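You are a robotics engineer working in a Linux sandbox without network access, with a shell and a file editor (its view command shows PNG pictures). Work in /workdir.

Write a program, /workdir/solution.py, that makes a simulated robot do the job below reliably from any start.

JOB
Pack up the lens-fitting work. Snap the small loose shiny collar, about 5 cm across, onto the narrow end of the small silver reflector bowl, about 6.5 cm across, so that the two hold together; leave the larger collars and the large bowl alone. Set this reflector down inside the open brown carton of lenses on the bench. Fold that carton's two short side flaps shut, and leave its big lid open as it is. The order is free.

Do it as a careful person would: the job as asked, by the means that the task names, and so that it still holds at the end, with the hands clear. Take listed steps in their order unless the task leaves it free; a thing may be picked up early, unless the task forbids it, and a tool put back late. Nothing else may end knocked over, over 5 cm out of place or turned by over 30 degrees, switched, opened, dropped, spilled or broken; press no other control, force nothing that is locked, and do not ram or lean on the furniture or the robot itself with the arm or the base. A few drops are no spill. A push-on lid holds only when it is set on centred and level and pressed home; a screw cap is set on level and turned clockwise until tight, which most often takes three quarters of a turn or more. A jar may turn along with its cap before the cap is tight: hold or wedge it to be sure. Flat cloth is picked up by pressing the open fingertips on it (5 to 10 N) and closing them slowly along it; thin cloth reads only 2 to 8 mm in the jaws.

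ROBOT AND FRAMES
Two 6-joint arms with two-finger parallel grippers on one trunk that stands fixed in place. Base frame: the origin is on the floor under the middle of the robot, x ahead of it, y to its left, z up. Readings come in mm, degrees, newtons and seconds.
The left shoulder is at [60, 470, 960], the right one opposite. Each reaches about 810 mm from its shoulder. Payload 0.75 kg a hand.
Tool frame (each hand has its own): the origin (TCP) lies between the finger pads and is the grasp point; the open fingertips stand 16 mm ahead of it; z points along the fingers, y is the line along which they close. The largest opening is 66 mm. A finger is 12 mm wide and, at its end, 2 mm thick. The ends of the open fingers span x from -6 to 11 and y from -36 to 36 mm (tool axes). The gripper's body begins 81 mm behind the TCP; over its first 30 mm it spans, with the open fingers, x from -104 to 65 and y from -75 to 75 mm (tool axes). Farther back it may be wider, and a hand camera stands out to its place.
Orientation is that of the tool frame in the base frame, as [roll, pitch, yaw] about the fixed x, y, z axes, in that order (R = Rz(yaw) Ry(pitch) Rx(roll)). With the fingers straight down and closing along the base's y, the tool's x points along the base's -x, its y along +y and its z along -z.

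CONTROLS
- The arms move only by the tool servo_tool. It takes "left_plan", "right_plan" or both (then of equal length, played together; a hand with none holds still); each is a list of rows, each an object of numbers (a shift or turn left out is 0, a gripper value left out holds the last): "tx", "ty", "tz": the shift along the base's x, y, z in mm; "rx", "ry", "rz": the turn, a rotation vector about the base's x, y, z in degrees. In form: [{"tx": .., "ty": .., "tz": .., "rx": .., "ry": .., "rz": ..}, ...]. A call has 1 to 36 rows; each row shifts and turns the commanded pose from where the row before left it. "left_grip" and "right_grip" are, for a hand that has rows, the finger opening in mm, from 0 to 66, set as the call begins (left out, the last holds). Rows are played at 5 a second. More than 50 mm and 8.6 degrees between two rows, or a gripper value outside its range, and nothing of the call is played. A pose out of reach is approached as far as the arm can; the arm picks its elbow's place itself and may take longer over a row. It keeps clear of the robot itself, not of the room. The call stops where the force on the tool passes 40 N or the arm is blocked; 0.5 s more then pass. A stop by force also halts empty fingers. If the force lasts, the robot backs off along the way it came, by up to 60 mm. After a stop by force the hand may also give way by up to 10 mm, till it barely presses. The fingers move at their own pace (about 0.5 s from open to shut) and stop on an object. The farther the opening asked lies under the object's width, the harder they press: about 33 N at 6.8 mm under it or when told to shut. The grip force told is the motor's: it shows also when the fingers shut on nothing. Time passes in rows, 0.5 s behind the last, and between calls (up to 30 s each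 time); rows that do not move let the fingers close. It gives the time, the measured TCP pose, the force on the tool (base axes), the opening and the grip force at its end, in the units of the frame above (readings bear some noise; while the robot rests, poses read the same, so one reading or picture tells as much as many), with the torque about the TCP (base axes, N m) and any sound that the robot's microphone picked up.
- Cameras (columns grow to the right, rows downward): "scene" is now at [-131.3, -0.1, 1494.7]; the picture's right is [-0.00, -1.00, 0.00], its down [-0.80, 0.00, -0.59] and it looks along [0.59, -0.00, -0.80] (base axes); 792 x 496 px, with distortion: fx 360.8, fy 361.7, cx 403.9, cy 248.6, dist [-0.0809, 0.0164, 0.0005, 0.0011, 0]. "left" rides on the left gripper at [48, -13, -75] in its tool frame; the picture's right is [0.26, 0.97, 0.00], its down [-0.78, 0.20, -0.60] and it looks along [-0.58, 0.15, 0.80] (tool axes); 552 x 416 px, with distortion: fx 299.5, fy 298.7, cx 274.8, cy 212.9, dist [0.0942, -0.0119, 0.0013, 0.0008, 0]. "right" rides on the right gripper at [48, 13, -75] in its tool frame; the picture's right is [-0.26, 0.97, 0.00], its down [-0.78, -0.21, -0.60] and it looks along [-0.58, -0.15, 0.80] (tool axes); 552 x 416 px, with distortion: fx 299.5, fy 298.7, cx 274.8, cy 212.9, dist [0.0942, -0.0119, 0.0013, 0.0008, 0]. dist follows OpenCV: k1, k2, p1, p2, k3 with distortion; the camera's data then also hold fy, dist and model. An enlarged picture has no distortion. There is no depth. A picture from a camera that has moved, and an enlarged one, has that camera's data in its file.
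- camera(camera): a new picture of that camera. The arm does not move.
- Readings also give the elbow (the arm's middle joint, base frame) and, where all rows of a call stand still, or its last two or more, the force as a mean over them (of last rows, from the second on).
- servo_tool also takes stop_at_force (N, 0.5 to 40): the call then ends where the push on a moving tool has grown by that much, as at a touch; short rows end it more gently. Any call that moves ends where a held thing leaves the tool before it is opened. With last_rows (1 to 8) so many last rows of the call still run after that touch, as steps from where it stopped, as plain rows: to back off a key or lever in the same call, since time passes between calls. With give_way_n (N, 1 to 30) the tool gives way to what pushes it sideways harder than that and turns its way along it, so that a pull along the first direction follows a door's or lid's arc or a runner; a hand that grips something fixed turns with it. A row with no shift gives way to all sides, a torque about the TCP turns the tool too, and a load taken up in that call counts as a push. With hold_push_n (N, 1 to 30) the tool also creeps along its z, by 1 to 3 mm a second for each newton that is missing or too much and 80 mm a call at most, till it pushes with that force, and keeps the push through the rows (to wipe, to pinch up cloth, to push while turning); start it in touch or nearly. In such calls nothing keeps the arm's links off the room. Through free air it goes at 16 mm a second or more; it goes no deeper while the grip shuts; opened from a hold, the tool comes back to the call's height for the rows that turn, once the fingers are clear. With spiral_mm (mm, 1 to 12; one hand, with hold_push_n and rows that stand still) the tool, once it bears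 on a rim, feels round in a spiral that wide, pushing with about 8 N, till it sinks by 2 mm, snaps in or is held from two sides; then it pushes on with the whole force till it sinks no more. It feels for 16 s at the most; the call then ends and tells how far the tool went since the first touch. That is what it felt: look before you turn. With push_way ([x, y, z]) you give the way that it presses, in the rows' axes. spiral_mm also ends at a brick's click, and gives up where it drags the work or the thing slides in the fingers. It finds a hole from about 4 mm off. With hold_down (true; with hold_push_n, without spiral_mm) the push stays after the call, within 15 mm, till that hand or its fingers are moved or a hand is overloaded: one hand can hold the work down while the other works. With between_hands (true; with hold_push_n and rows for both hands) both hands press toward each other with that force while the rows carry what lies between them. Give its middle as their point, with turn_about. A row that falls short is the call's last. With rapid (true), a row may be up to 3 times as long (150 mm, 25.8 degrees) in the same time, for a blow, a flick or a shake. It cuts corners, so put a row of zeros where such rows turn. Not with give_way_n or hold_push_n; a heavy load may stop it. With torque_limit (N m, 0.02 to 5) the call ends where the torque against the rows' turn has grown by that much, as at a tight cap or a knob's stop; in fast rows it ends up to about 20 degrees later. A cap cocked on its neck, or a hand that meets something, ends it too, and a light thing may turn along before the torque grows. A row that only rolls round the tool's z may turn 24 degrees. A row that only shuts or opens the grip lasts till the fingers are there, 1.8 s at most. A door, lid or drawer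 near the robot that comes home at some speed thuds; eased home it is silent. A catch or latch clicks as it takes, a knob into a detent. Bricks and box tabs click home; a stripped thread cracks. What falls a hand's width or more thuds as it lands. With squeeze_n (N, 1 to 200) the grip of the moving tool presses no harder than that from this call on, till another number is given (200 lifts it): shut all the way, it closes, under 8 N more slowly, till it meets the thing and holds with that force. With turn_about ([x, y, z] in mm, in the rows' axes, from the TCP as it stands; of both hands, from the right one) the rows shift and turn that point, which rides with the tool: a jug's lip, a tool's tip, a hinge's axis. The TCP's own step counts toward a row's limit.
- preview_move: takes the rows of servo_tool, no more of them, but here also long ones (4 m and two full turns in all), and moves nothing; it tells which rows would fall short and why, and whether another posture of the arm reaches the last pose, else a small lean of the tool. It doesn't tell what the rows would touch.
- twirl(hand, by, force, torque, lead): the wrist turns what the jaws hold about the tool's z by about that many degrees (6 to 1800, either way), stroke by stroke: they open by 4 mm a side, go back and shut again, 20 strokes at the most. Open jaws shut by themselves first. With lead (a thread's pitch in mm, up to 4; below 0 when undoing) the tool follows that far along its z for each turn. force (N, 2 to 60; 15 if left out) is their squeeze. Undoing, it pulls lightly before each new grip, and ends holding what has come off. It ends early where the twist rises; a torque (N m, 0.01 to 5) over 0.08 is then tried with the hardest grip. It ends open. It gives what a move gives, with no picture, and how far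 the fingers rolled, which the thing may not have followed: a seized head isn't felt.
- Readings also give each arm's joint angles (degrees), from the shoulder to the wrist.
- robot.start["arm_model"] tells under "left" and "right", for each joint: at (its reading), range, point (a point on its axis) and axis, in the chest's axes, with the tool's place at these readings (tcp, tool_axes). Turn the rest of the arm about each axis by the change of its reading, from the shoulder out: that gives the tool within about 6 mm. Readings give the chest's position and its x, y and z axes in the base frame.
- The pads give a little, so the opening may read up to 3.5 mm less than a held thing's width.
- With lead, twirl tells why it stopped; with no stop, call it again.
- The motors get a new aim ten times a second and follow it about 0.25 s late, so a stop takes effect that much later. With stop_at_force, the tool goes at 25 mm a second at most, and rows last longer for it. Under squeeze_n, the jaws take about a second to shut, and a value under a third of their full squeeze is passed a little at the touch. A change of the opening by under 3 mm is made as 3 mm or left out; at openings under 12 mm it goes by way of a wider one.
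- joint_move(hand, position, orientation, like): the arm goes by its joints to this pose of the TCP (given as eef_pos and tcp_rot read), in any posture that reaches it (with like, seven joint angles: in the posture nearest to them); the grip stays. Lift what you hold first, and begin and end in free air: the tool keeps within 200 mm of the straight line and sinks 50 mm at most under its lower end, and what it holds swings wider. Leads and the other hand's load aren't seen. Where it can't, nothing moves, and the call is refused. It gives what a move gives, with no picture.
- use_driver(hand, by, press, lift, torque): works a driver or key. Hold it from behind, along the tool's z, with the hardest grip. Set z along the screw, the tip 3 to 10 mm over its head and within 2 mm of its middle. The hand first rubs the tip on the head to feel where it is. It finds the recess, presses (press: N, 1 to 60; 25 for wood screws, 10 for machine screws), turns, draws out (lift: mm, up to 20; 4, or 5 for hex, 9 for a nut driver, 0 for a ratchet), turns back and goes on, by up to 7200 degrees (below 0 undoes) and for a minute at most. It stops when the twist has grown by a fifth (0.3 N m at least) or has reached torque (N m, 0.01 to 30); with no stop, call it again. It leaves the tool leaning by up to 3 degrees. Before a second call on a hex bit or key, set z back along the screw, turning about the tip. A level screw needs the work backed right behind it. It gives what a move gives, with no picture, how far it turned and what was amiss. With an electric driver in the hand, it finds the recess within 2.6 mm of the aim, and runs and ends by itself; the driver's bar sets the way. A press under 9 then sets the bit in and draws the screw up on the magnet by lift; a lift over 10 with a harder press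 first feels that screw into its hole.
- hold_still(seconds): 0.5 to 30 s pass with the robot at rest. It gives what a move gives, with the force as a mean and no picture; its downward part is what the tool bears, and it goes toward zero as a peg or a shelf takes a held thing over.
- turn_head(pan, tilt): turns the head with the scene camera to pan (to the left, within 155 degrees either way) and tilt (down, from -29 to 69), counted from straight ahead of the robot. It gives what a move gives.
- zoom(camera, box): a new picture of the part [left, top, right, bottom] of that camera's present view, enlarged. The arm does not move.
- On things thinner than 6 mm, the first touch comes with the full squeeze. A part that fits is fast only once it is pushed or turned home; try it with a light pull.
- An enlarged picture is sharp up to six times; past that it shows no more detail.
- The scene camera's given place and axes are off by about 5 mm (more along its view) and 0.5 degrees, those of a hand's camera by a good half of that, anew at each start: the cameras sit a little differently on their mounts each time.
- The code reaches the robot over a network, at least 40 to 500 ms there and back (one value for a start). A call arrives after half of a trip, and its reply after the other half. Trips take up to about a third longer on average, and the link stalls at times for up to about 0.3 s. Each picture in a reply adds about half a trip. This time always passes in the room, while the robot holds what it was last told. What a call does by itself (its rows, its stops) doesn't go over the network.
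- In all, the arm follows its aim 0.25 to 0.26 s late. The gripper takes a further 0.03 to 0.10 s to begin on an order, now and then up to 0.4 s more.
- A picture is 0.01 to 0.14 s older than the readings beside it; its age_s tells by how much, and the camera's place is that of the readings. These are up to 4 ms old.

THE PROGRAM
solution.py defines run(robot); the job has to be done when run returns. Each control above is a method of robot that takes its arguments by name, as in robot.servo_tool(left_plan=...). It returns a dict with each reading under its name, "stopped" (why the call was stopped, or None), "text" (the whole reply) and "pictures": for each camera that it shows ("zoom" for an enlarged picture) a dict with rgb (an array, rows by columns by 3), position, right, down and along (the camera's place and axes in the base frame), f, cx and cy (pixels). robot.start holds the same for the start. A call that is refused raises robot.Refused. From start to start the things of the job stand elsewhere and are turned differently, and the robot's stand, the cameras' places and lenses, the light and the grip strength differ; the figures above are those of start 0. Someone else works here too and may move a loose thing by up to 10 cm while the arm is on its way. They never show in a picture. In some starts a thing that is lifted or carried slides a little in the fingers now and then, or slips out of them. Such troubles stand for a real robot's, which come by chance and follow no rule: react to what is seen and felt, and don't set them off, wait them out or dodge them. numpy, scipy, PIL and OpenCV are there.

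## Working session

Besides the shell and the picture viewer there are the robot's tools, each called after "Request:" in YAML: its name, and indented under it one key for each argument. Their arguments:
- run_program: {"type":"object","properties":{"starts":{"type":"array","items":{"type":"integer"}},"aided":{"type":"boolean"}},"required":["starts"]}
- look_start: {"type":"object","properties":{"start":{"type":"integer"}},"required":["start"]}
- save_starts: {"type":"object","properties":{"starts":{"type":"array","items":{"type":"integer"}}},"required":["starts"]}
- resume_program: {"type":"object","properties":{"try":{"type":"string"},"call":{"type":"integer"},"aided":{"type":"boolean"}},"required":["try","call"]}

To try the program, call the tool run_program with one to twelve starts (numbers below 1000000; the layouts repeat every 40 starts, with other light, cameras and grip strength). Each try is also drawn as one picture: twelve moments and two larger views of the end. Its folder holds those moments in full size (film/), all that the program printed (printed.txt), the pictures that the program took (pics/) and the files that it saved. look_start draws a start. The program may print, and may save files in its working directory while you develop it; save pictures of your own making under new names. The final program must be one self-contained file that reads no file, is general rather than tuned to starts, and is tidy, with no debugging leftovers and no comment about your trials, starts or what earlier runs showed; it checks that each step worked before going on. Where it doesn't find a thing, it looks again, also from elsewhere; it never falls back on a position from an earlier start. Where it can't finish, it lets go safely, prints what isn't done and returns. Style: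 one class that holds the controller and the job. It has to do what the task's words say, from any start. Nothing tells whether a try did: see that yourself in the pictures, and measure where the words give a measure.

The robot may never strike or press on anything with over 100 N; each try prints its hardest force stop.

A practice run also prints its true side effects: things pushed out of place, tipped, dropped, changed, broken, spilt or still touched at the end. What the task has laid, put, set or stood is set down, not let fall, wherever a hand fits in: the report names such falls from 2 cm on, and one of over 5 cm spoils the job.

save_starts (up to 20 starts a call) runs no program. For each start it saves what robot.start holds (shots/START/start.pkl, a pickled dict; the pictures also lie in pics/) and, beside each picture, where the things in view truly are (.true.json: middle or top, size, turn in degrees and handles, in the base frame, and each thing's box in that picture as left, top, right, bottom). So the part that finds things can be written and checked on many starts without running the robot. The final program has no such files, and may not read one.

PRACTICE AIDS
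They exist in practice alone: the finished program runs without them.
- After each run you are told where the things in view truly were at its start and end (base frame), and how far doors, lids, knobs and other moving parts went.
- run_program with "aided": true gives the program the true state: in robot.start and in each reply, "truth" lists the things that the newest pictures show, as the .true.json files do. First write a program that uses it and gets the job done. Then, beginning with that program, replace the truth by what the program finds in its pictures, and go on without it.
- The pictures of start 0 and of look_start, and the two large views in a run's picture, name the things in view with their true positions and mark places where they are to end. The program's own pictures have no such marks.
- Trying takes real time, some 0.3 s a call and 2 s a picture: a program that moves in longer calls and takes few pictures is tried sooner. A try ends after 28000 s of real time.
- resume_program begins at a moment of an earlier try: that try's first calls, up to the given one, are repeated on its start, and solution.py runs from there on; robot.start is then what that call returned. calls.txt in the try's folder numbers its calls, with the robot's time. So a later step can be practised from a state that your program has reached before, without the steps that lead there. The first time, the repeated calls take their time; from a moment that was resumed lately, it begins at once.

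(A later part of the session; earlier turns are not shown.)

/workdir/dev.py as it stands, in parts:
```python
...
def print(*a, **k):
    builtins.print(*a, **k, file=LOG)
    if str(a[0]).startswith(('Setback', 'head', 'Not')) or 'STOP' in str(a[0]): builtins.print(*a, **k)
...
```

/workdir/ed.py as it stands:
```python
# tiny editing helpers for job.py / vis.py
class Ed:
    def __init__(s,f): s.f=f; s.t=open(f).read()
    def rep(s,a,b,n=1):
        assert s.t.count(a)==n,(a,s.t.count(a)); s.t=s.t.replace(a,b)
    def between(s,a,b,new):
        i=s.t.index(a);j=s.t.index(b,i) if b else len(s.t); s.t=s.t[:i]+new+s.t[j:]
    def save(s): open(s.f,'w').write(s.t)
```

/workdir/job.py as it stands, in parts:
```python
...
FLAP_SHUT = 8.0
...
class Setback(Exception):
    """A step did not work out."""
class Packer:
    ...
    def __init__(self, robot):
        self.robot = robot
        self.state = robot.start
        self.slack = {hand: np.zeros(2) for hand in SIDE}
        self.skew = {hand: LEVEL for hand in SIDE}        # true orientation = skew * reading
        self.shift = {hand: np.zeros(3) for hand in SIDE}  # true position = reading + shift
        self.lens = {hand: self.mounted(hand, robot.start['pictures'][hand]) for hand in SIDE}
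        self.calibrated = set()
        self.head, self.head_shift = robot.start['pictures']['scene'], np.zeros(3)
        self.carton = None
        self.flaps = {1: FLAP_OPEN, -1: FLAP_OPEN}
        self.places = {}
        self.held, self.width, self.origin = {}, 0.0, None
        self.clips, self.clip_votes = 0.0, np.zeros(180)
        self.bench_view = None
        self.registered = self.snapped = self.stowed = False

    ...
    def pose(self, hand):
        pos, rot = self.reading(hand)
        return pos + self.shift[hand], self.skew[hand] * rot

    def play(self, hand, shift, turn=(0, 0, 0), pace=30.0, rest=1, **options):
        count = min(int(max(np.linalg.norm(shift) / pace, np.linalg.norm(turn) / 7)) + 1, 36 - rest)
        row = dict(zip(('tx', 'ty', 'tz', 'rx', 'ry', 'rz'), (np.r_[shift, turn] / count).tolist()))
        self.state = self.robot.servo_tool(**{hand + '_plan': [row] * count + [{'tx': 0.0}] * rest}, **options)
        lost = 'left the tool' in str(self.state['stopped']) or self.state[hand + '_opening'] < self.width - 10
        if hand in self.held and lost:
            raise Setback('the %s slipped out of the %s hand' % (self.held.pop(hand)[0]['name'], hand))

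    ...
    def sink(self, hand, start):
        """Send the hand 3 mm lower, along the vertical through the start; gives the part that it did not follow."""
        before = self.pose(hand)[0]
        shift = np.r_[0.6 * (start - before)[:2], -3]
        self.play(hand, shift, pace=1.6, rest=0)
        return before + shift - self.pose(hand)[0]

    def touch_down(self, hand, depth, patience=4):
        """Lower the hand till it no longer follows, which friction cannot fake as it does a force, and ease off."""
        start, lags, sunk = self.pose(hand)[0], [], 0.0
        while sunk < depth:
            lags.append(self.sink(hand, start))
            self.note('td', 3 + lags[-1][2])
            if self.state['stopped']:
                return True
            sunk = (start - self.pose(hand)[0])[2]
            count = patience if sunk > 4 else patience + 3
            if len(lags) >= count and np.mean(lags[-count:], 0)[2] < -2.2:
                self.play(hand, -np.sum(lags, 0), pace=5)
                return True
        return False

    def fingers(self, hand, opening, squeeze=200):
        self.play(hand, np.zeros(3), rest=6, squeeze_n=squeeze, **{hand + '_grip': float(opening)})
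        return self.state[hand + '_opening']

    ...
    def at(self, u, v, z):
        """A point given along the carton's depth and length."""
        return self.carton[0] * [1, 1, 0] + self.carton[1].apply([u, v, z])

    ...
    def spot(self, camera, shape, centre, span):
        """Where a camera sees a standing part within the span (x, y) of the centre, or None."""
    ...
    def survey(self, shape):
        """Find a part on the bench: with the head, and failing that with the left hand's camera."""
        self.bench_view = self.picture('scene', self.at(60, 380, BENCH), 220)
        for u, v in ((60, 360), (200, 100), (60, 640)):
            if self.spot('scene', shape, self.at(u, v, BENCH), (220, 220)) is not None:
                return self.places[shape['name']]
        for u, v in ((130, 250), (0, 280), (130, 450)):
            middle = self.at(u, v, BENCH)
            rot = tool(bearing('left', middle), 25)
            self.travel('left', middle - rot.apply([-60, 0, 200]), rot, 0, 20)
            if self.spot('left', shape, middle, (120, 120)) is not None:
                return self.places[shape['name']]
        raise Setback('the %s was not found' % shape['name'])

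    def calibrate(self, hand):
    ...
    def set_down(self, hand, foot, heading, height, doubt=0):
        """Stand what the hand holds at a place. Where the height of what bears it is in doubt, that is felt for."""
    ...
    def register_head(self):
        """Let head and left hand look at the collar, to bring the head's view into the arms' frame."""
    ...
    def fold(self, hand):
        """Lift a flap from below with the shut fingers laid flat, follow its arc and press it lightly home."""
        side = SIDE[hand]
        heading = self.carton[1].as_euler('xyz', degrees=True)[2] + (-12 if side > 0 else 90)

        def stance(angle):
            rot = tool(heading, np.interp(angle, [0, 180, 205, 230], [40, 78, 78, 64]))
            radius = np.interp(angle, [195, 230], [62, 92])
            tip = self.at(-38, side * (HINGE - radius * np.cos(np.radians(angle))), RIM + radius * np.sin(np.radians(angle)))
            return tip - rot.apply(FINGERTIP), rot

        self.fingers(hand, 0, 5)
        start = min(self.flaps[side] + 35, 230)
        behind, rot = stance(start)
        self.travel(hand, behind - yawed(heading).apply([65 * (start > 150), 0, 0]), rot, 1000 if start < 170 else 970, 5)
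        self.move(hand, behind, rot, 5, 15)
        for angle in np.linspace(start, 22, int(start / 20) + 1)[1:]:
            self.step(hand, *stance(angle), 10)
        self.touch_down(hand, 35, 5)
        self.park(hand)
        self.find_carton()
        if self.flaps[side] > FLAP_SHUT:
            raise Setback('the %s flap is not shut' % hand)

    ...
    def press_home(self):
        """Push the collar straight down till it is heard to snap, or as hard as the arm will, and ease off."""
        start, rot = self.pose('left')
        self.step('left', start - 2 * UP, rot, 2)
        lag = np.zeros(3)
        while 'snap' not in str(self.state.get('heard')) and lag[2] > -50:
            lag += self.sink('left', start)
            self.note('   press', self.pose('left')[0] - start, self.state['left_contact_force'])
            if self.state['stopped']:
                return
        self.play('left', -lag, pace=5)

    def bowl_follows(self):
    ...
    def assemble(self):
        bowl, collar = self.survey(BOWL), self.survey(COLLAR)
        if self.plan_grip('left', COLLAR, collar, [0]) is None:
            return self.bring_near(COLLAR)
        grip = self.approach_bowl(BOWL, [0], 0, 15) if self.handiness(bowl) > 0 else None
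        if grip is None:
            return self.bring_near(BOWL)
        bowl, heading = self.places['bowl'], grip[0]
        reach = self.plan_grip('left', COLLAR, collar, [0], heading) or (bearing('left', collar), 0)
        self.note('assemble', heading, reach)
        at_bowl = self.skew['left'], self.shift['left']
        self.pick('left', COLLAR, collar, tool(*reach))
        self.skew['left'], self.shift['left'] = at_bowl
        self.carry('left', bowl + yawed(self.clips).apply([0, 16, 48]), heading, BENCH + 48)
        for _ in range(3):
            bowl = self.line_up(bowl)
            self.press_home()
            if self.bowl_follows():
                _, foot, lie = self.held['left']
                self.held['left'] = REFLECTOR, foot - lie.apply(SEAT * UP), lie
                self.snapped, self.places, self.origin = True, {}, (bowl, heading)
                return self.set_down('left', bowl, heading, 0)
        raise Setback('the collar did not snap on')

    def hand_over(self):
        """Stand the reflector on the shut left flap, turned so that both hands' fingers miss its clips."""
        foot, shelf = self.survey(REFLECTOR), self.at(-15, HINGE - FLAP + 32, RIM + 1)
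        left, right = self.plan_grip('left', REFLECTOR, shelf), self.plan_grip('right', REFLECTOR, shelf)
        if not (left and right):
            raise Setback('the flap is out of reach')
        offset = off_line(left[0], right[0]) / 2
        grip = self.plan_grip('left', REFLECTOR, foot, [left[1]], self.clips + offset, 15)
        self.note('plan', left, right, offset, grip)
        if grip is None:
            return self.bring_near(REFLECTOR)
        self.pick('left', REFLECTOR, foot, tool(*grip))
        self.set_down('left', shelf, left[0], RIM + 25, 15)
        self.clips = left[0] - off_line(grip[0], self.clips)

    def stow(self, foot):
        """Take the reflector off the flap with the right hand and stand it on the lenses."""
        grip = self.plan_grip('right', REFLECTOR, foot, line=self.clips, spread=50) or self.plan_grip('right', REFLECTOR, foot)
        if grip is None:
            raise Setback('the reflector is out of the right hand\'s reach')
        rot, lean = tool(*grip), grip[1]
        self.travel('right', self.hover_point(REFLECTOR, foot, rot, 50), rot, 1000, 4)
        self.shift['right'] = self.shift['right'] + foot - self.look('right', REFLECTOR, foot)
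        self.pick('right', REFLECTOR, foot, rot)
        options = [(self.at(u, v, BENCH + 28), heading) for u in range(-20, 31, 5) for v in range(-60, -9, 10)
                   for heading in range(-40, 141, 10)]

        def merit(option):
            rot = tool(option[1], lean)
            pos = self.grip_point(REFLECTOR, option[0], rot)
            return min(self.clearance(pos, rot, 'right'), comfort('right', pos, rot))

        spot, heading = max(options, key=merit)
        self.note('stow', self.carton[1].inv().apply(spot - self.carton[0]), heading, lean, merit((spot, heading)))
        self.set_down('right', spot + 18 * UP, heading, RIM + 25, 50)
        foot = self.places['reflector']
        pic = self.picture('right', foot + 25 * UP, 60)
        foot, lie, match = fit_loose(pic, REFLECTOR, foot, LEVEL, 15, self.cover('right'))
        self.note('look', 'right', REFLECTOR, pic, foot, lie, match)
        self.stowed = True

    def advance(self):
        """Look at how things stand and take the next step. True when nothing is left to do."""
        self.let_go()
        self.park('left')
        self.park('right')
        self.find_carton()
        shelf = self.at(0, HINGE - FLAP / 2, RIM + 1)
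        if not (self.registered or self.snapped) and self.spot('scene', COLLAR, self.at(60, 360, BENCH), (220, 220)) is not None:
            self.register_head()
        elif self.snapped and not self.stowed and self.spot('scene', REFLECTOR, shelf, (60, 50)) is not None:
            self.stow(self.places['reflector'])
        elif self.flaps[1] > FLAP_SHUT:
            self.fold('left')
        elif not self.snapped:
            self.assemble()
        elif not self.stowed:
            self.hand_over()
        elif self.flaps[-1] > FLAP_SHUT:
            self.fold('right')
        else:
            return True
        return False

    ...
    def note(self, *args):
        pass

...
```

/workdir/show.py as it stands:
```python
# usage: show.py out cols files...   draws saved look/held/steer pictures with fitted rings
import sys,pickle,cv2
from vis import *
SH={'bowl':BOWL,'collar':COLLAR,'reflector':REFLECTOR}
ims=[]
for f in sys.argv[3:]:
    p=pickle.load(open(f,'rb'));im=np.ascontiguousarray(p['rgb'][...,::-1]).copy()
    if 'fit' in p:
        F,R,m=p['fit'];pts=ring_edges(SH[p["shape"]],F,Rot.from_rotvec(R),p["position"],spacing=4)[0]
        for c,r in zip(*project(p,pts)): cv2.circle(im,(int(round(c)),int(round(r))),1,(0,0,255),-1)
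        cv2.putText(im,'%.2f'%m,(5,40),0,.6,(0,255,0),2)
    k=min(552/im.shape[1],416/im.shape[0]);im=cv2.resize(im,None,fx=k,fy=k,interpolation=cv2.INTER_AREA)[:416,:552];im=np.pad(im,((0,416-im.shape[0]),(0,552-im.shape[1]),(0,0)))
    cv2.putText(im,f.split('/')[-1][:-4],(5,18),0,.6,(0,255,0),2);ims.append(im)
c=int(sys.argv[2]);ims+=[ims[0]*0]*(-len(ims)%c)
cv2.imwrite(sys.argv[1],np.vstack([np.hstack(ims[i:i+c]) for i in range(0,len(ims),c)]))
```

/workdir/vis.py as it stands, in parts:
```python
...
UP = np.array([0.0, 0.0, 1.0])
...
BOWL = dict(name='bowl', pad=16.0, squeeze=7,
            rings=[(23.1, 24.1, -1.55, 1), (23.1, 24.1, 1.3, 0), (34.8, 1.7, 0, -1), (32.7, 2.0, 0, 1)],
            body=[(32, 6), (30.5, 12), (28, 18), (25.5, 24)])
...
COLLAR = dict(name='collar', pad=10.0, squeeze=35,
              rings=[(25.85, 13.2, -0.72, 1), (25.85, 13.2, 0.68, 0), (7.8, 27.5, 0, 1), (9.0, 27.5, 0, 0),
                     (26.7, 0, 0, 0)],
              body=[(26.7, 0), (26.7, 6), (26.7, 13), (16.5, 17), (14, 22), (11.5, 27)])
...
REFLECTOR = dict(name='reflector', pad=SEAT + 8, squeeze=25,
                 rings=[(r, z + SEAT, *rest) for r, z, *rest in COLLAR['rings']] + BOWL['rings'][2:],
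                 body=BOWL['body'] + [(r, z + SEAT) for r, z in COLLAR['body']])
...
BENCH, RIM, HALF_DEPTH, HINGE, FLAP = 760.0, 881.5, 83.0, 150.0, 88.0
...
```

```bash
cd /workdir && cat tr.py; python3 tr.py 024_start25 233 260 | cut -c1-200; python3 tr.py 024_start27 286 303 | cut -c1-200
```

```text
# usage: tr.py run from to   -> servo calls
import pickle,sys,numpy as np
from scipy.spatial.transform import Rotation as Rot
np.set_printoptions(precision=1,suppress=True,linewidth=200)
T=pickle.load(open('runs/%s/trace.pkl'%sys.argv[1],'rb'));a,b=int(sys.argv[2]),int(sys.argv[3])
for n,kw,r,txt,goal in T:
    if a<=n<=b and kw:
        h='left' if 'left_plan' in kw else 'right';pl=kw[h+'_plan'];s=np.array([[x.get(k,0) for k in('tx','ty','tz','rx','ry','rz')] for x in pl]).sum(0)
        p=np.array(r[h+'_eef_pos']);R=Rot.from_euler('xyz',r[h+'_tcp_rot'],degrees=True)
        print(n,h[0],'cmd',s[:3],'at',p,'' if goal is None else 'miss %s %.1f'%(goal[0]-p,np.degrees((R.inv()*Rot.from_rotvec(goal[1])).magnitude())),'op',r[h+'_opening'],'F',np.array(r[h+'_contact_force']).round(),txt[:400])
233 r cmd [  21.9 -153.8    0.9] at [ 478.3 -115.4  962.8] miss [  2.   -1.  -14.6] 3.6 op 52.1 F [ -8. -10.  -4.] 
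234 r cmd [  2.   -1.  -14.6] at [ 481.6 -116.5  945.5] miss [-1.3  0.1  2.7] 0.5 op 52.1 F [11. 14.  1.] 
235 r cmd [  -3.8   -2.9 -108.6] at [ 478.1 -120.5  852.3] miss [2.2 4.1 5.4] 0.4 op 52.1 F [1. 3. 5.] 
236 r cmd [2.2 4.1 5.4] at [ 479.7 -119.   854.1] miss [0.6 2.6 3.6] 0.7 op 52.1 F [-12. -14.   1.] 
237 r cmd [ 2.9  5.1 21.6] at [ 479.9 -116.5  856.4] miss [0.4 0.1 1.3] 0.5 op 52.1 F [ 1.  3. -6.] 
239 r cmd [ 0.  0. -3.] at [ 480.7 -114.5  857.5]  op 52.1 F [ 9. 11. -4.] 
240 r cmd [-0.5 -1.2 -3. ] at [ 480.5 -114.8  855.9]  op 52.1 F [11. 13. -2.] 
241 r cmd [-0.4 -1.  -3. ] at [ 479.5 -116.   853.2]  op 52.1 F [10. 13. -2.] 
242 r cmd [ 0.2 -0.3 -3. ] at [ 479.6 -116.   852.8]  op 52.1 F [10. 11. -1.] 
243 r cmd [ 0.2 -0.3 -3. ] at [ 479.7 -115.6  852.2]  op 52.1 F [ 8. 10.  0.] 
244 r cmd [ 0.1 -0.5 -3. ] at [ 480.6 -115.2  851.7]  op 52.1 F [6. 9. 1.] 
245 r cmd [-0.4 -0.8 -3. ] at [ 480.1 -115.8  849.9]  op 52.1 F [5. 8. 2.] 
246 r cmd [-0.1 -0.4 -3. ] at [ 480.1 -116.2  848.4]  op 52.1 F [6. 7. 3.] 
247 r cmd [-0.1 -0.2 -3. ] at [ 479.6 -116.9  847. ]  op 52.1 F [6. 6. 2.] 
248 r cmd [ 0.2  0.2 -3. ] at [ 480.5 -116.   847. ]  op 52.1 F [2. 3. 4.] 
249 r cmd [-0.4 -0.3 -3. ] at [ 480.4 -116.   845.6]  op 52.1 F [-0.  1.  5.] 
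250 r cmd [-0.3 -0.3 -3. ] at [ 480.2 -116.2  844.1]  op 52.1 F [2. 2. 5.] 
251 r cmd [-0.2 -0.2 -3. ] at [ 480.4 -116.1  840.9]  op 52.1 F [2. 4. 6.] 
252 r cmd [-0.3 -0.2 -3. ] at [ 480.3 -116.7  839.1]  op 52.1 F [2. 4. 6.] 
253 r cmd [-0.2  0.1 -3. ] at [ 481.2 -116.   839.1]  op 52.1 F [2. 3. 9.] 
254 r cmd [-0.8 -0.3 -3. ] at [ 481.9 -115.7  838.4]  op 52.1 F [ 2.  3. 10.] 
255 r cmd [-1.2 -0.5 -3. ] at [ 482.6 -115.9  837.3]  op 52.1 F [ 7.  7. 11.] 
256 r cmd [-1.6 -0.4 -3. ] at [ 482.9 -115.9  836.9]  op 52.1 F [ 8.  9. 13.] 
257 r cmd [ 8.8  7.1 34.5] at [ 483.9 -112.4  852.1]  op 52.1 F [-8. -8. -0.] 
258 r cmd [0. 0. 0.] at [ 484.3 -112.6  853.3]  op 66.1 F [-10. -11.   1.] 
259 r cmd [-9.2  2.7 38. ] at [ 474.8 -112.9  871. ] miss [-0.7  1.8 18.5] 1.7 op 66.1 F [ 1. -1. -8.] 
260 r cmd [-2.4 -0.2 15.5] at [ 473.9 -110.9  890.6] miss [ 0.2 -0.2 -1.1] 0.3 op 66.1 F [14. 16. -3.] 
286 r cmd [-1.9 -1.7 -9.8] at [509.4 -17.3 966.2] miss [-0.1 -0.6 -0.1] 0.2 op 51.7 F [22. 18.  4.] 
287 r cmd [  23.2 -149.2   -0.2] at [ 530.  -164.8  976.9] miss [  2.7  -1.6 -10.8] 2.8 op 51.7 F [-9. -8. -6.] 
288 r cmd [  2.7  -1.6 -10.8] at [ 533.7 -167.1  964.7] miss [-1.   0.7  1.4] 0.5 op 51.7 F [12. 13.  2.] 
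289 r cmd [  -4.    -2.  -130.4] at [ 531.2 -170.9  851.4] miss [1.5 4.5 4.2] 1.1 op 51.7 F [3. 2. 6.] 
290 r cmd [ 3.9  6.6 18.4] at [ 530.9 -168.6  850.3] miss [1.8 2.2 5.3] 0.5 op 51.7 F [ 1.  1. -4.] 
291 r cmd [2.3 2.6 9.2] at [ 532.4 -165.6  855. ] miss [ 0.3 -0.8  0.6] 0.1 op 51.7 F [-2. -4. -6.] 
293 r cmd [ 0.  0. -3.] at [ 532.8 -165.2  856.5]  op 51.7 F [ 1. -1. -4.] 
294 r cmd [-0.2 -0.2 -3. ] at [ 534.  -164.3  857.1]  op 51.7 F [12.  8. -0.] 
295 r cmd [-1.  -0.8 -3. ] at [ 533.7 -164.5  855.2]  op 51.7 F [11.  9.  1.] 
296 r cmd [-0.8 -0.7 -3. ] at [ 533.4 -164.7  854.3]  op 51.7 F [ 9.  8. -0.] 
297 r cmd [-0.6 -0.5 -3. ] at [ 532.5 -165.5  851.5]  op 51.7 F [8. 7. 0.] 
298 r cmd [-0.1 -0.1 -3. ] at [ 532.9 -165.1  851.3]  op 51.7 F [8. 7. 1.] 
299 r cmd [-0.3 -0.3 -3. ] at [ 533.  -164.6  851. ]  op 51.7 F [6. 5. 2.] 
300 r cmd [ 3.5  3.6 17. ] at [ 534.  -163.5  857.4]  op 51.7 F [-6. -6. -3.] 
301 r cmd [0. 0. 0.] at [ 534.1 -162.7  859.1]  op 65.7 F [ 3.  3. -0.] 
302 r cmd [-12.8  -1.4  32.1] at [ 523.7 -163.9  881.9] miss [ 0.1  2.1 12.6] 0.9 op 65.7 F [14. 12. -6.] 
303 r cmd [ 1.6  3.5 15.1] at [ 523.5 -161.6  892.8] miss [ 0.3 -0.2  1.7] 0.7 op 65.7 F [ 4.  3. -8.] 
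```

```bash
cd /workdir && python3 - <<'E'
from ed import Ed
e=Ed('job.py')
e.between("    def touch_down(self","    def fingers(self",'''    def ease_off(self, hand, lag):
        """Take back as much of the lag as presses the hand down, without lifting it."""
        low = self.pose(hand)[0][2]
        for _ in range(int(-lag[2] / 4)):
            if self.state[hand + '_contact_force'][2] < 4 or self.pose(hand)[0][2] > low + 1.5:
                break
            self.play(hand, 4 * lag / lag[2], pace=2.5, rest=0)
            self.note('td', self.pose(hand)[0][2] - low)

    def touch_down(self, hand, depth):
        """Lower the hand till it meets a force and no longer follows; the joints' friction can fake either alone."""
        start, lags = self.pose(hand)[0], []
        while (start - self.pose(hand)[0])[2] < depth:
            lags.append(self.sink(hand, start))
            self.note('td', 3 + lags[-1][2])
            if self.state['stopped']:
                return True
            if np.sum(lags[-4:], 0)[2] < -9 and self.state[hand + '_contact_force'][2] > 10:
                self.ease_off(hand, np.sum(lags, 0))
                return True
        return False

''')
e.rep("self.touch_down(hand, 35, 5)","self.touch_down(hand, 35)")
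e.rep("        self.play('left', -lag, pace=5)\n","        self.ease_off('left', lag)\n")
e.save()
E
ls runs/024_start25 runs/024_start1 | grep '^h' | tr '\n' ' '; python3 show.py v/f.png 3 runs/024_start25/h265*.pkl runs/024_start1/h284*.pkl runs/024_start27/h308*.pkl runs/024_start25/42_look*.pkl runs/024_start1/50_look*.pkl runs/024_start27/54_look*.pkl
```

```text
h008_r190.pkl h009_r250.pkl h021_r190.pkl h057_r190.pkl h059_r190.pkl h060_r220.pkl h061_r250.pkl h063_r220.pkl h064_r250.pkl h098_r190.pkl h099_r220.pkl h100_r250.pkl h102_r220.pkl h103_r250.pkl h113_r190.pkl h114_r220.pkl h115_r250.pkl h117_r220.pkl h118_r250.pkl h196_r190.pkl h197_r90.pkl h200_r220.pkl h201_r250.pkl h236_r190.pkl h237_r90.pkl h284_r190.pkl h313_r190.pkl h315_r190.pkl h008_r190.pkl h009_r250.pkl h023_r190.pkl h056_r190.pkl h058_r190.pkl h059_r220.pkl h060_r250.pkl h062_r220.pkl h063_r250.pkl h101_r190.pkl h102_r220.pkl h103_r250.pkl h105_r220.pkl h106_r250.pkl h167_r190.pkl h168_r90.pkl h171_r220.pkl h172_r250.pkl h212_r190.pkl h213_r90.pkl h265_r190.pkl h297_r190.pkl h299_r190.pkl 
```

View /workdir/v/f.png

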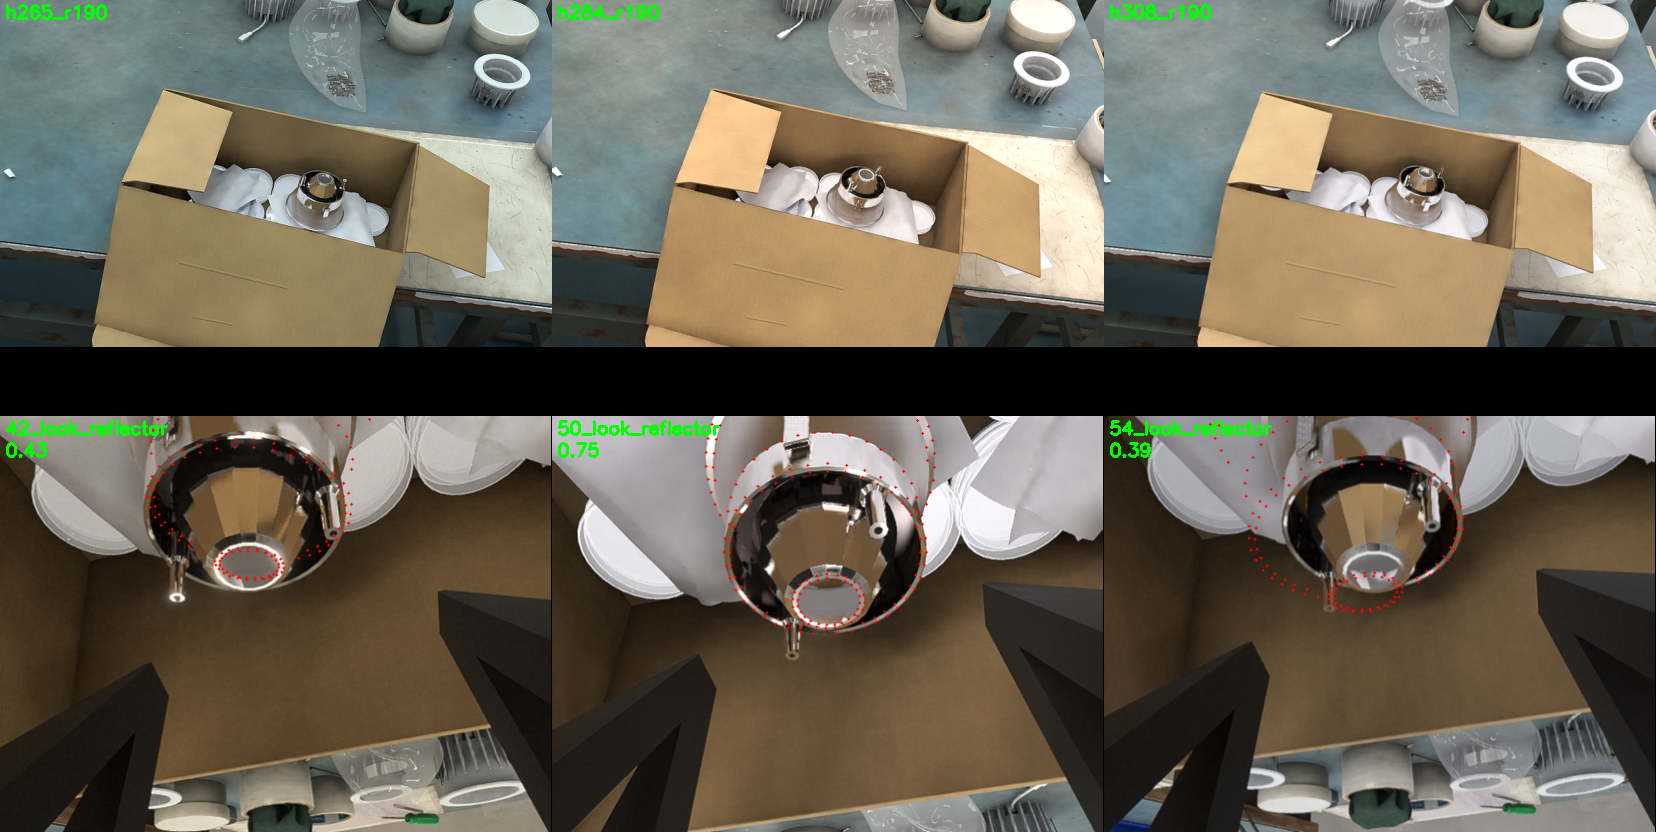

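```bash
cd /workdir && python3 - <<'E'
from ed import Ed
e=Ed('job.py')
e.between("        self.set_down('right', spot + 18 * UP, heading, RIM + 25, 50)","    def advance",'''        self.over_carton = True
        self.set_down('right', spot + 18 * UP, heading, RIM + 25, 50)

    def pack(self):
        """Find the reflector and bring it one stage nearer to its place in the carton."""
        shelf, inside = self.at(0, HINGE - FLAP / 2, RIM + 1), self.at(15, -20, BENCH + 33)
        if self.spot('scene', REFLECTOR, shelf, (60, 50)) is not None:
            self.stow(self.places['reflector'])
        elif self.over_carton and self.spot('scene', REFLECTOR, inside, (50, 80)) is not None:
            self.stowed = True
        elif self.survey(REFLECTOR):
            self.hand_over(self.places['reflector'])
        elif self.over_carton:
            print('The reflector was left in the carton, but it cannot be made out there.')
            self.stowed = True
        else:
            raise Setback('the reflector was not found')

''')
e.between("        shelf = self.at(0, HINGE - FLAP / 2, RIM + 1)\n        if not (self.reg","        elif self.flaps[-1] > FLAP_SHUT:",'''        if not (self.registered or self.snapped) and self.spot('scene', COLLAR, self.at(60, 360, BENCH), (220, 220)) is not None:
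            self.register_head()
        elif self.flaps[1] > FLAP_SHUT and not (self.snapped and self.flaps[1] < 30):
            self.fold('left')
        elif not self.snapped:
            self.assemble()
        elif not self.stowed:
            self.pack()
        elif self.flaps[1] > FLAP_SHUT:
            self.fold('left')
''')
e.rep("self.registered = self.snapped = self.stowed = False","self.registered = self.snapped = self.over_carton = self.stowed = False")
e.rep('''            if self.spot('scene', shape, self.at(u, v, BENCH), (220, 220)) is not None:
                return self.places[shape['name']]
''','''            if self.spot('scene', shape, self.at(u, v, BENCH), (220, 220)) is not None:
                return True
''')
e.rep('''            if self.spot('left', shape, middle, (120, 120)) is not None:
                return self.places[shape['name']]
        raise Setback('the %s was not found' % shape['name'])
''','''            if self.spot('left', shape, middle, (120, 120)) is not None:
                return True
        return False
''')
e.rep("        bowl, collar = self.survey(BOWL), self.survey(COLLAR)\n","""        for shape in (BOWL, COLLAR):
            if not self.survey(shape):
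                raise Setback('the %s was not found' % shape['name'])
        bowl, collar = self.places['bowl'], self.places['collar']
""")
e.rep("    def hand_over(self):","    def hand_over(self, foot):")
e.rep("        foot, shelf = self.survey(REFLECTOR), self.at(-15, HINGE - FLAP + 32, RIM + 1)","        shelf = self.at(-15, HINGE - FLAP + 32, RIM + 1)")
e.save()
E
cat vis.py job.py dev.py > solution.py && python3 -c "import solution"
```

```text
(no output)
```

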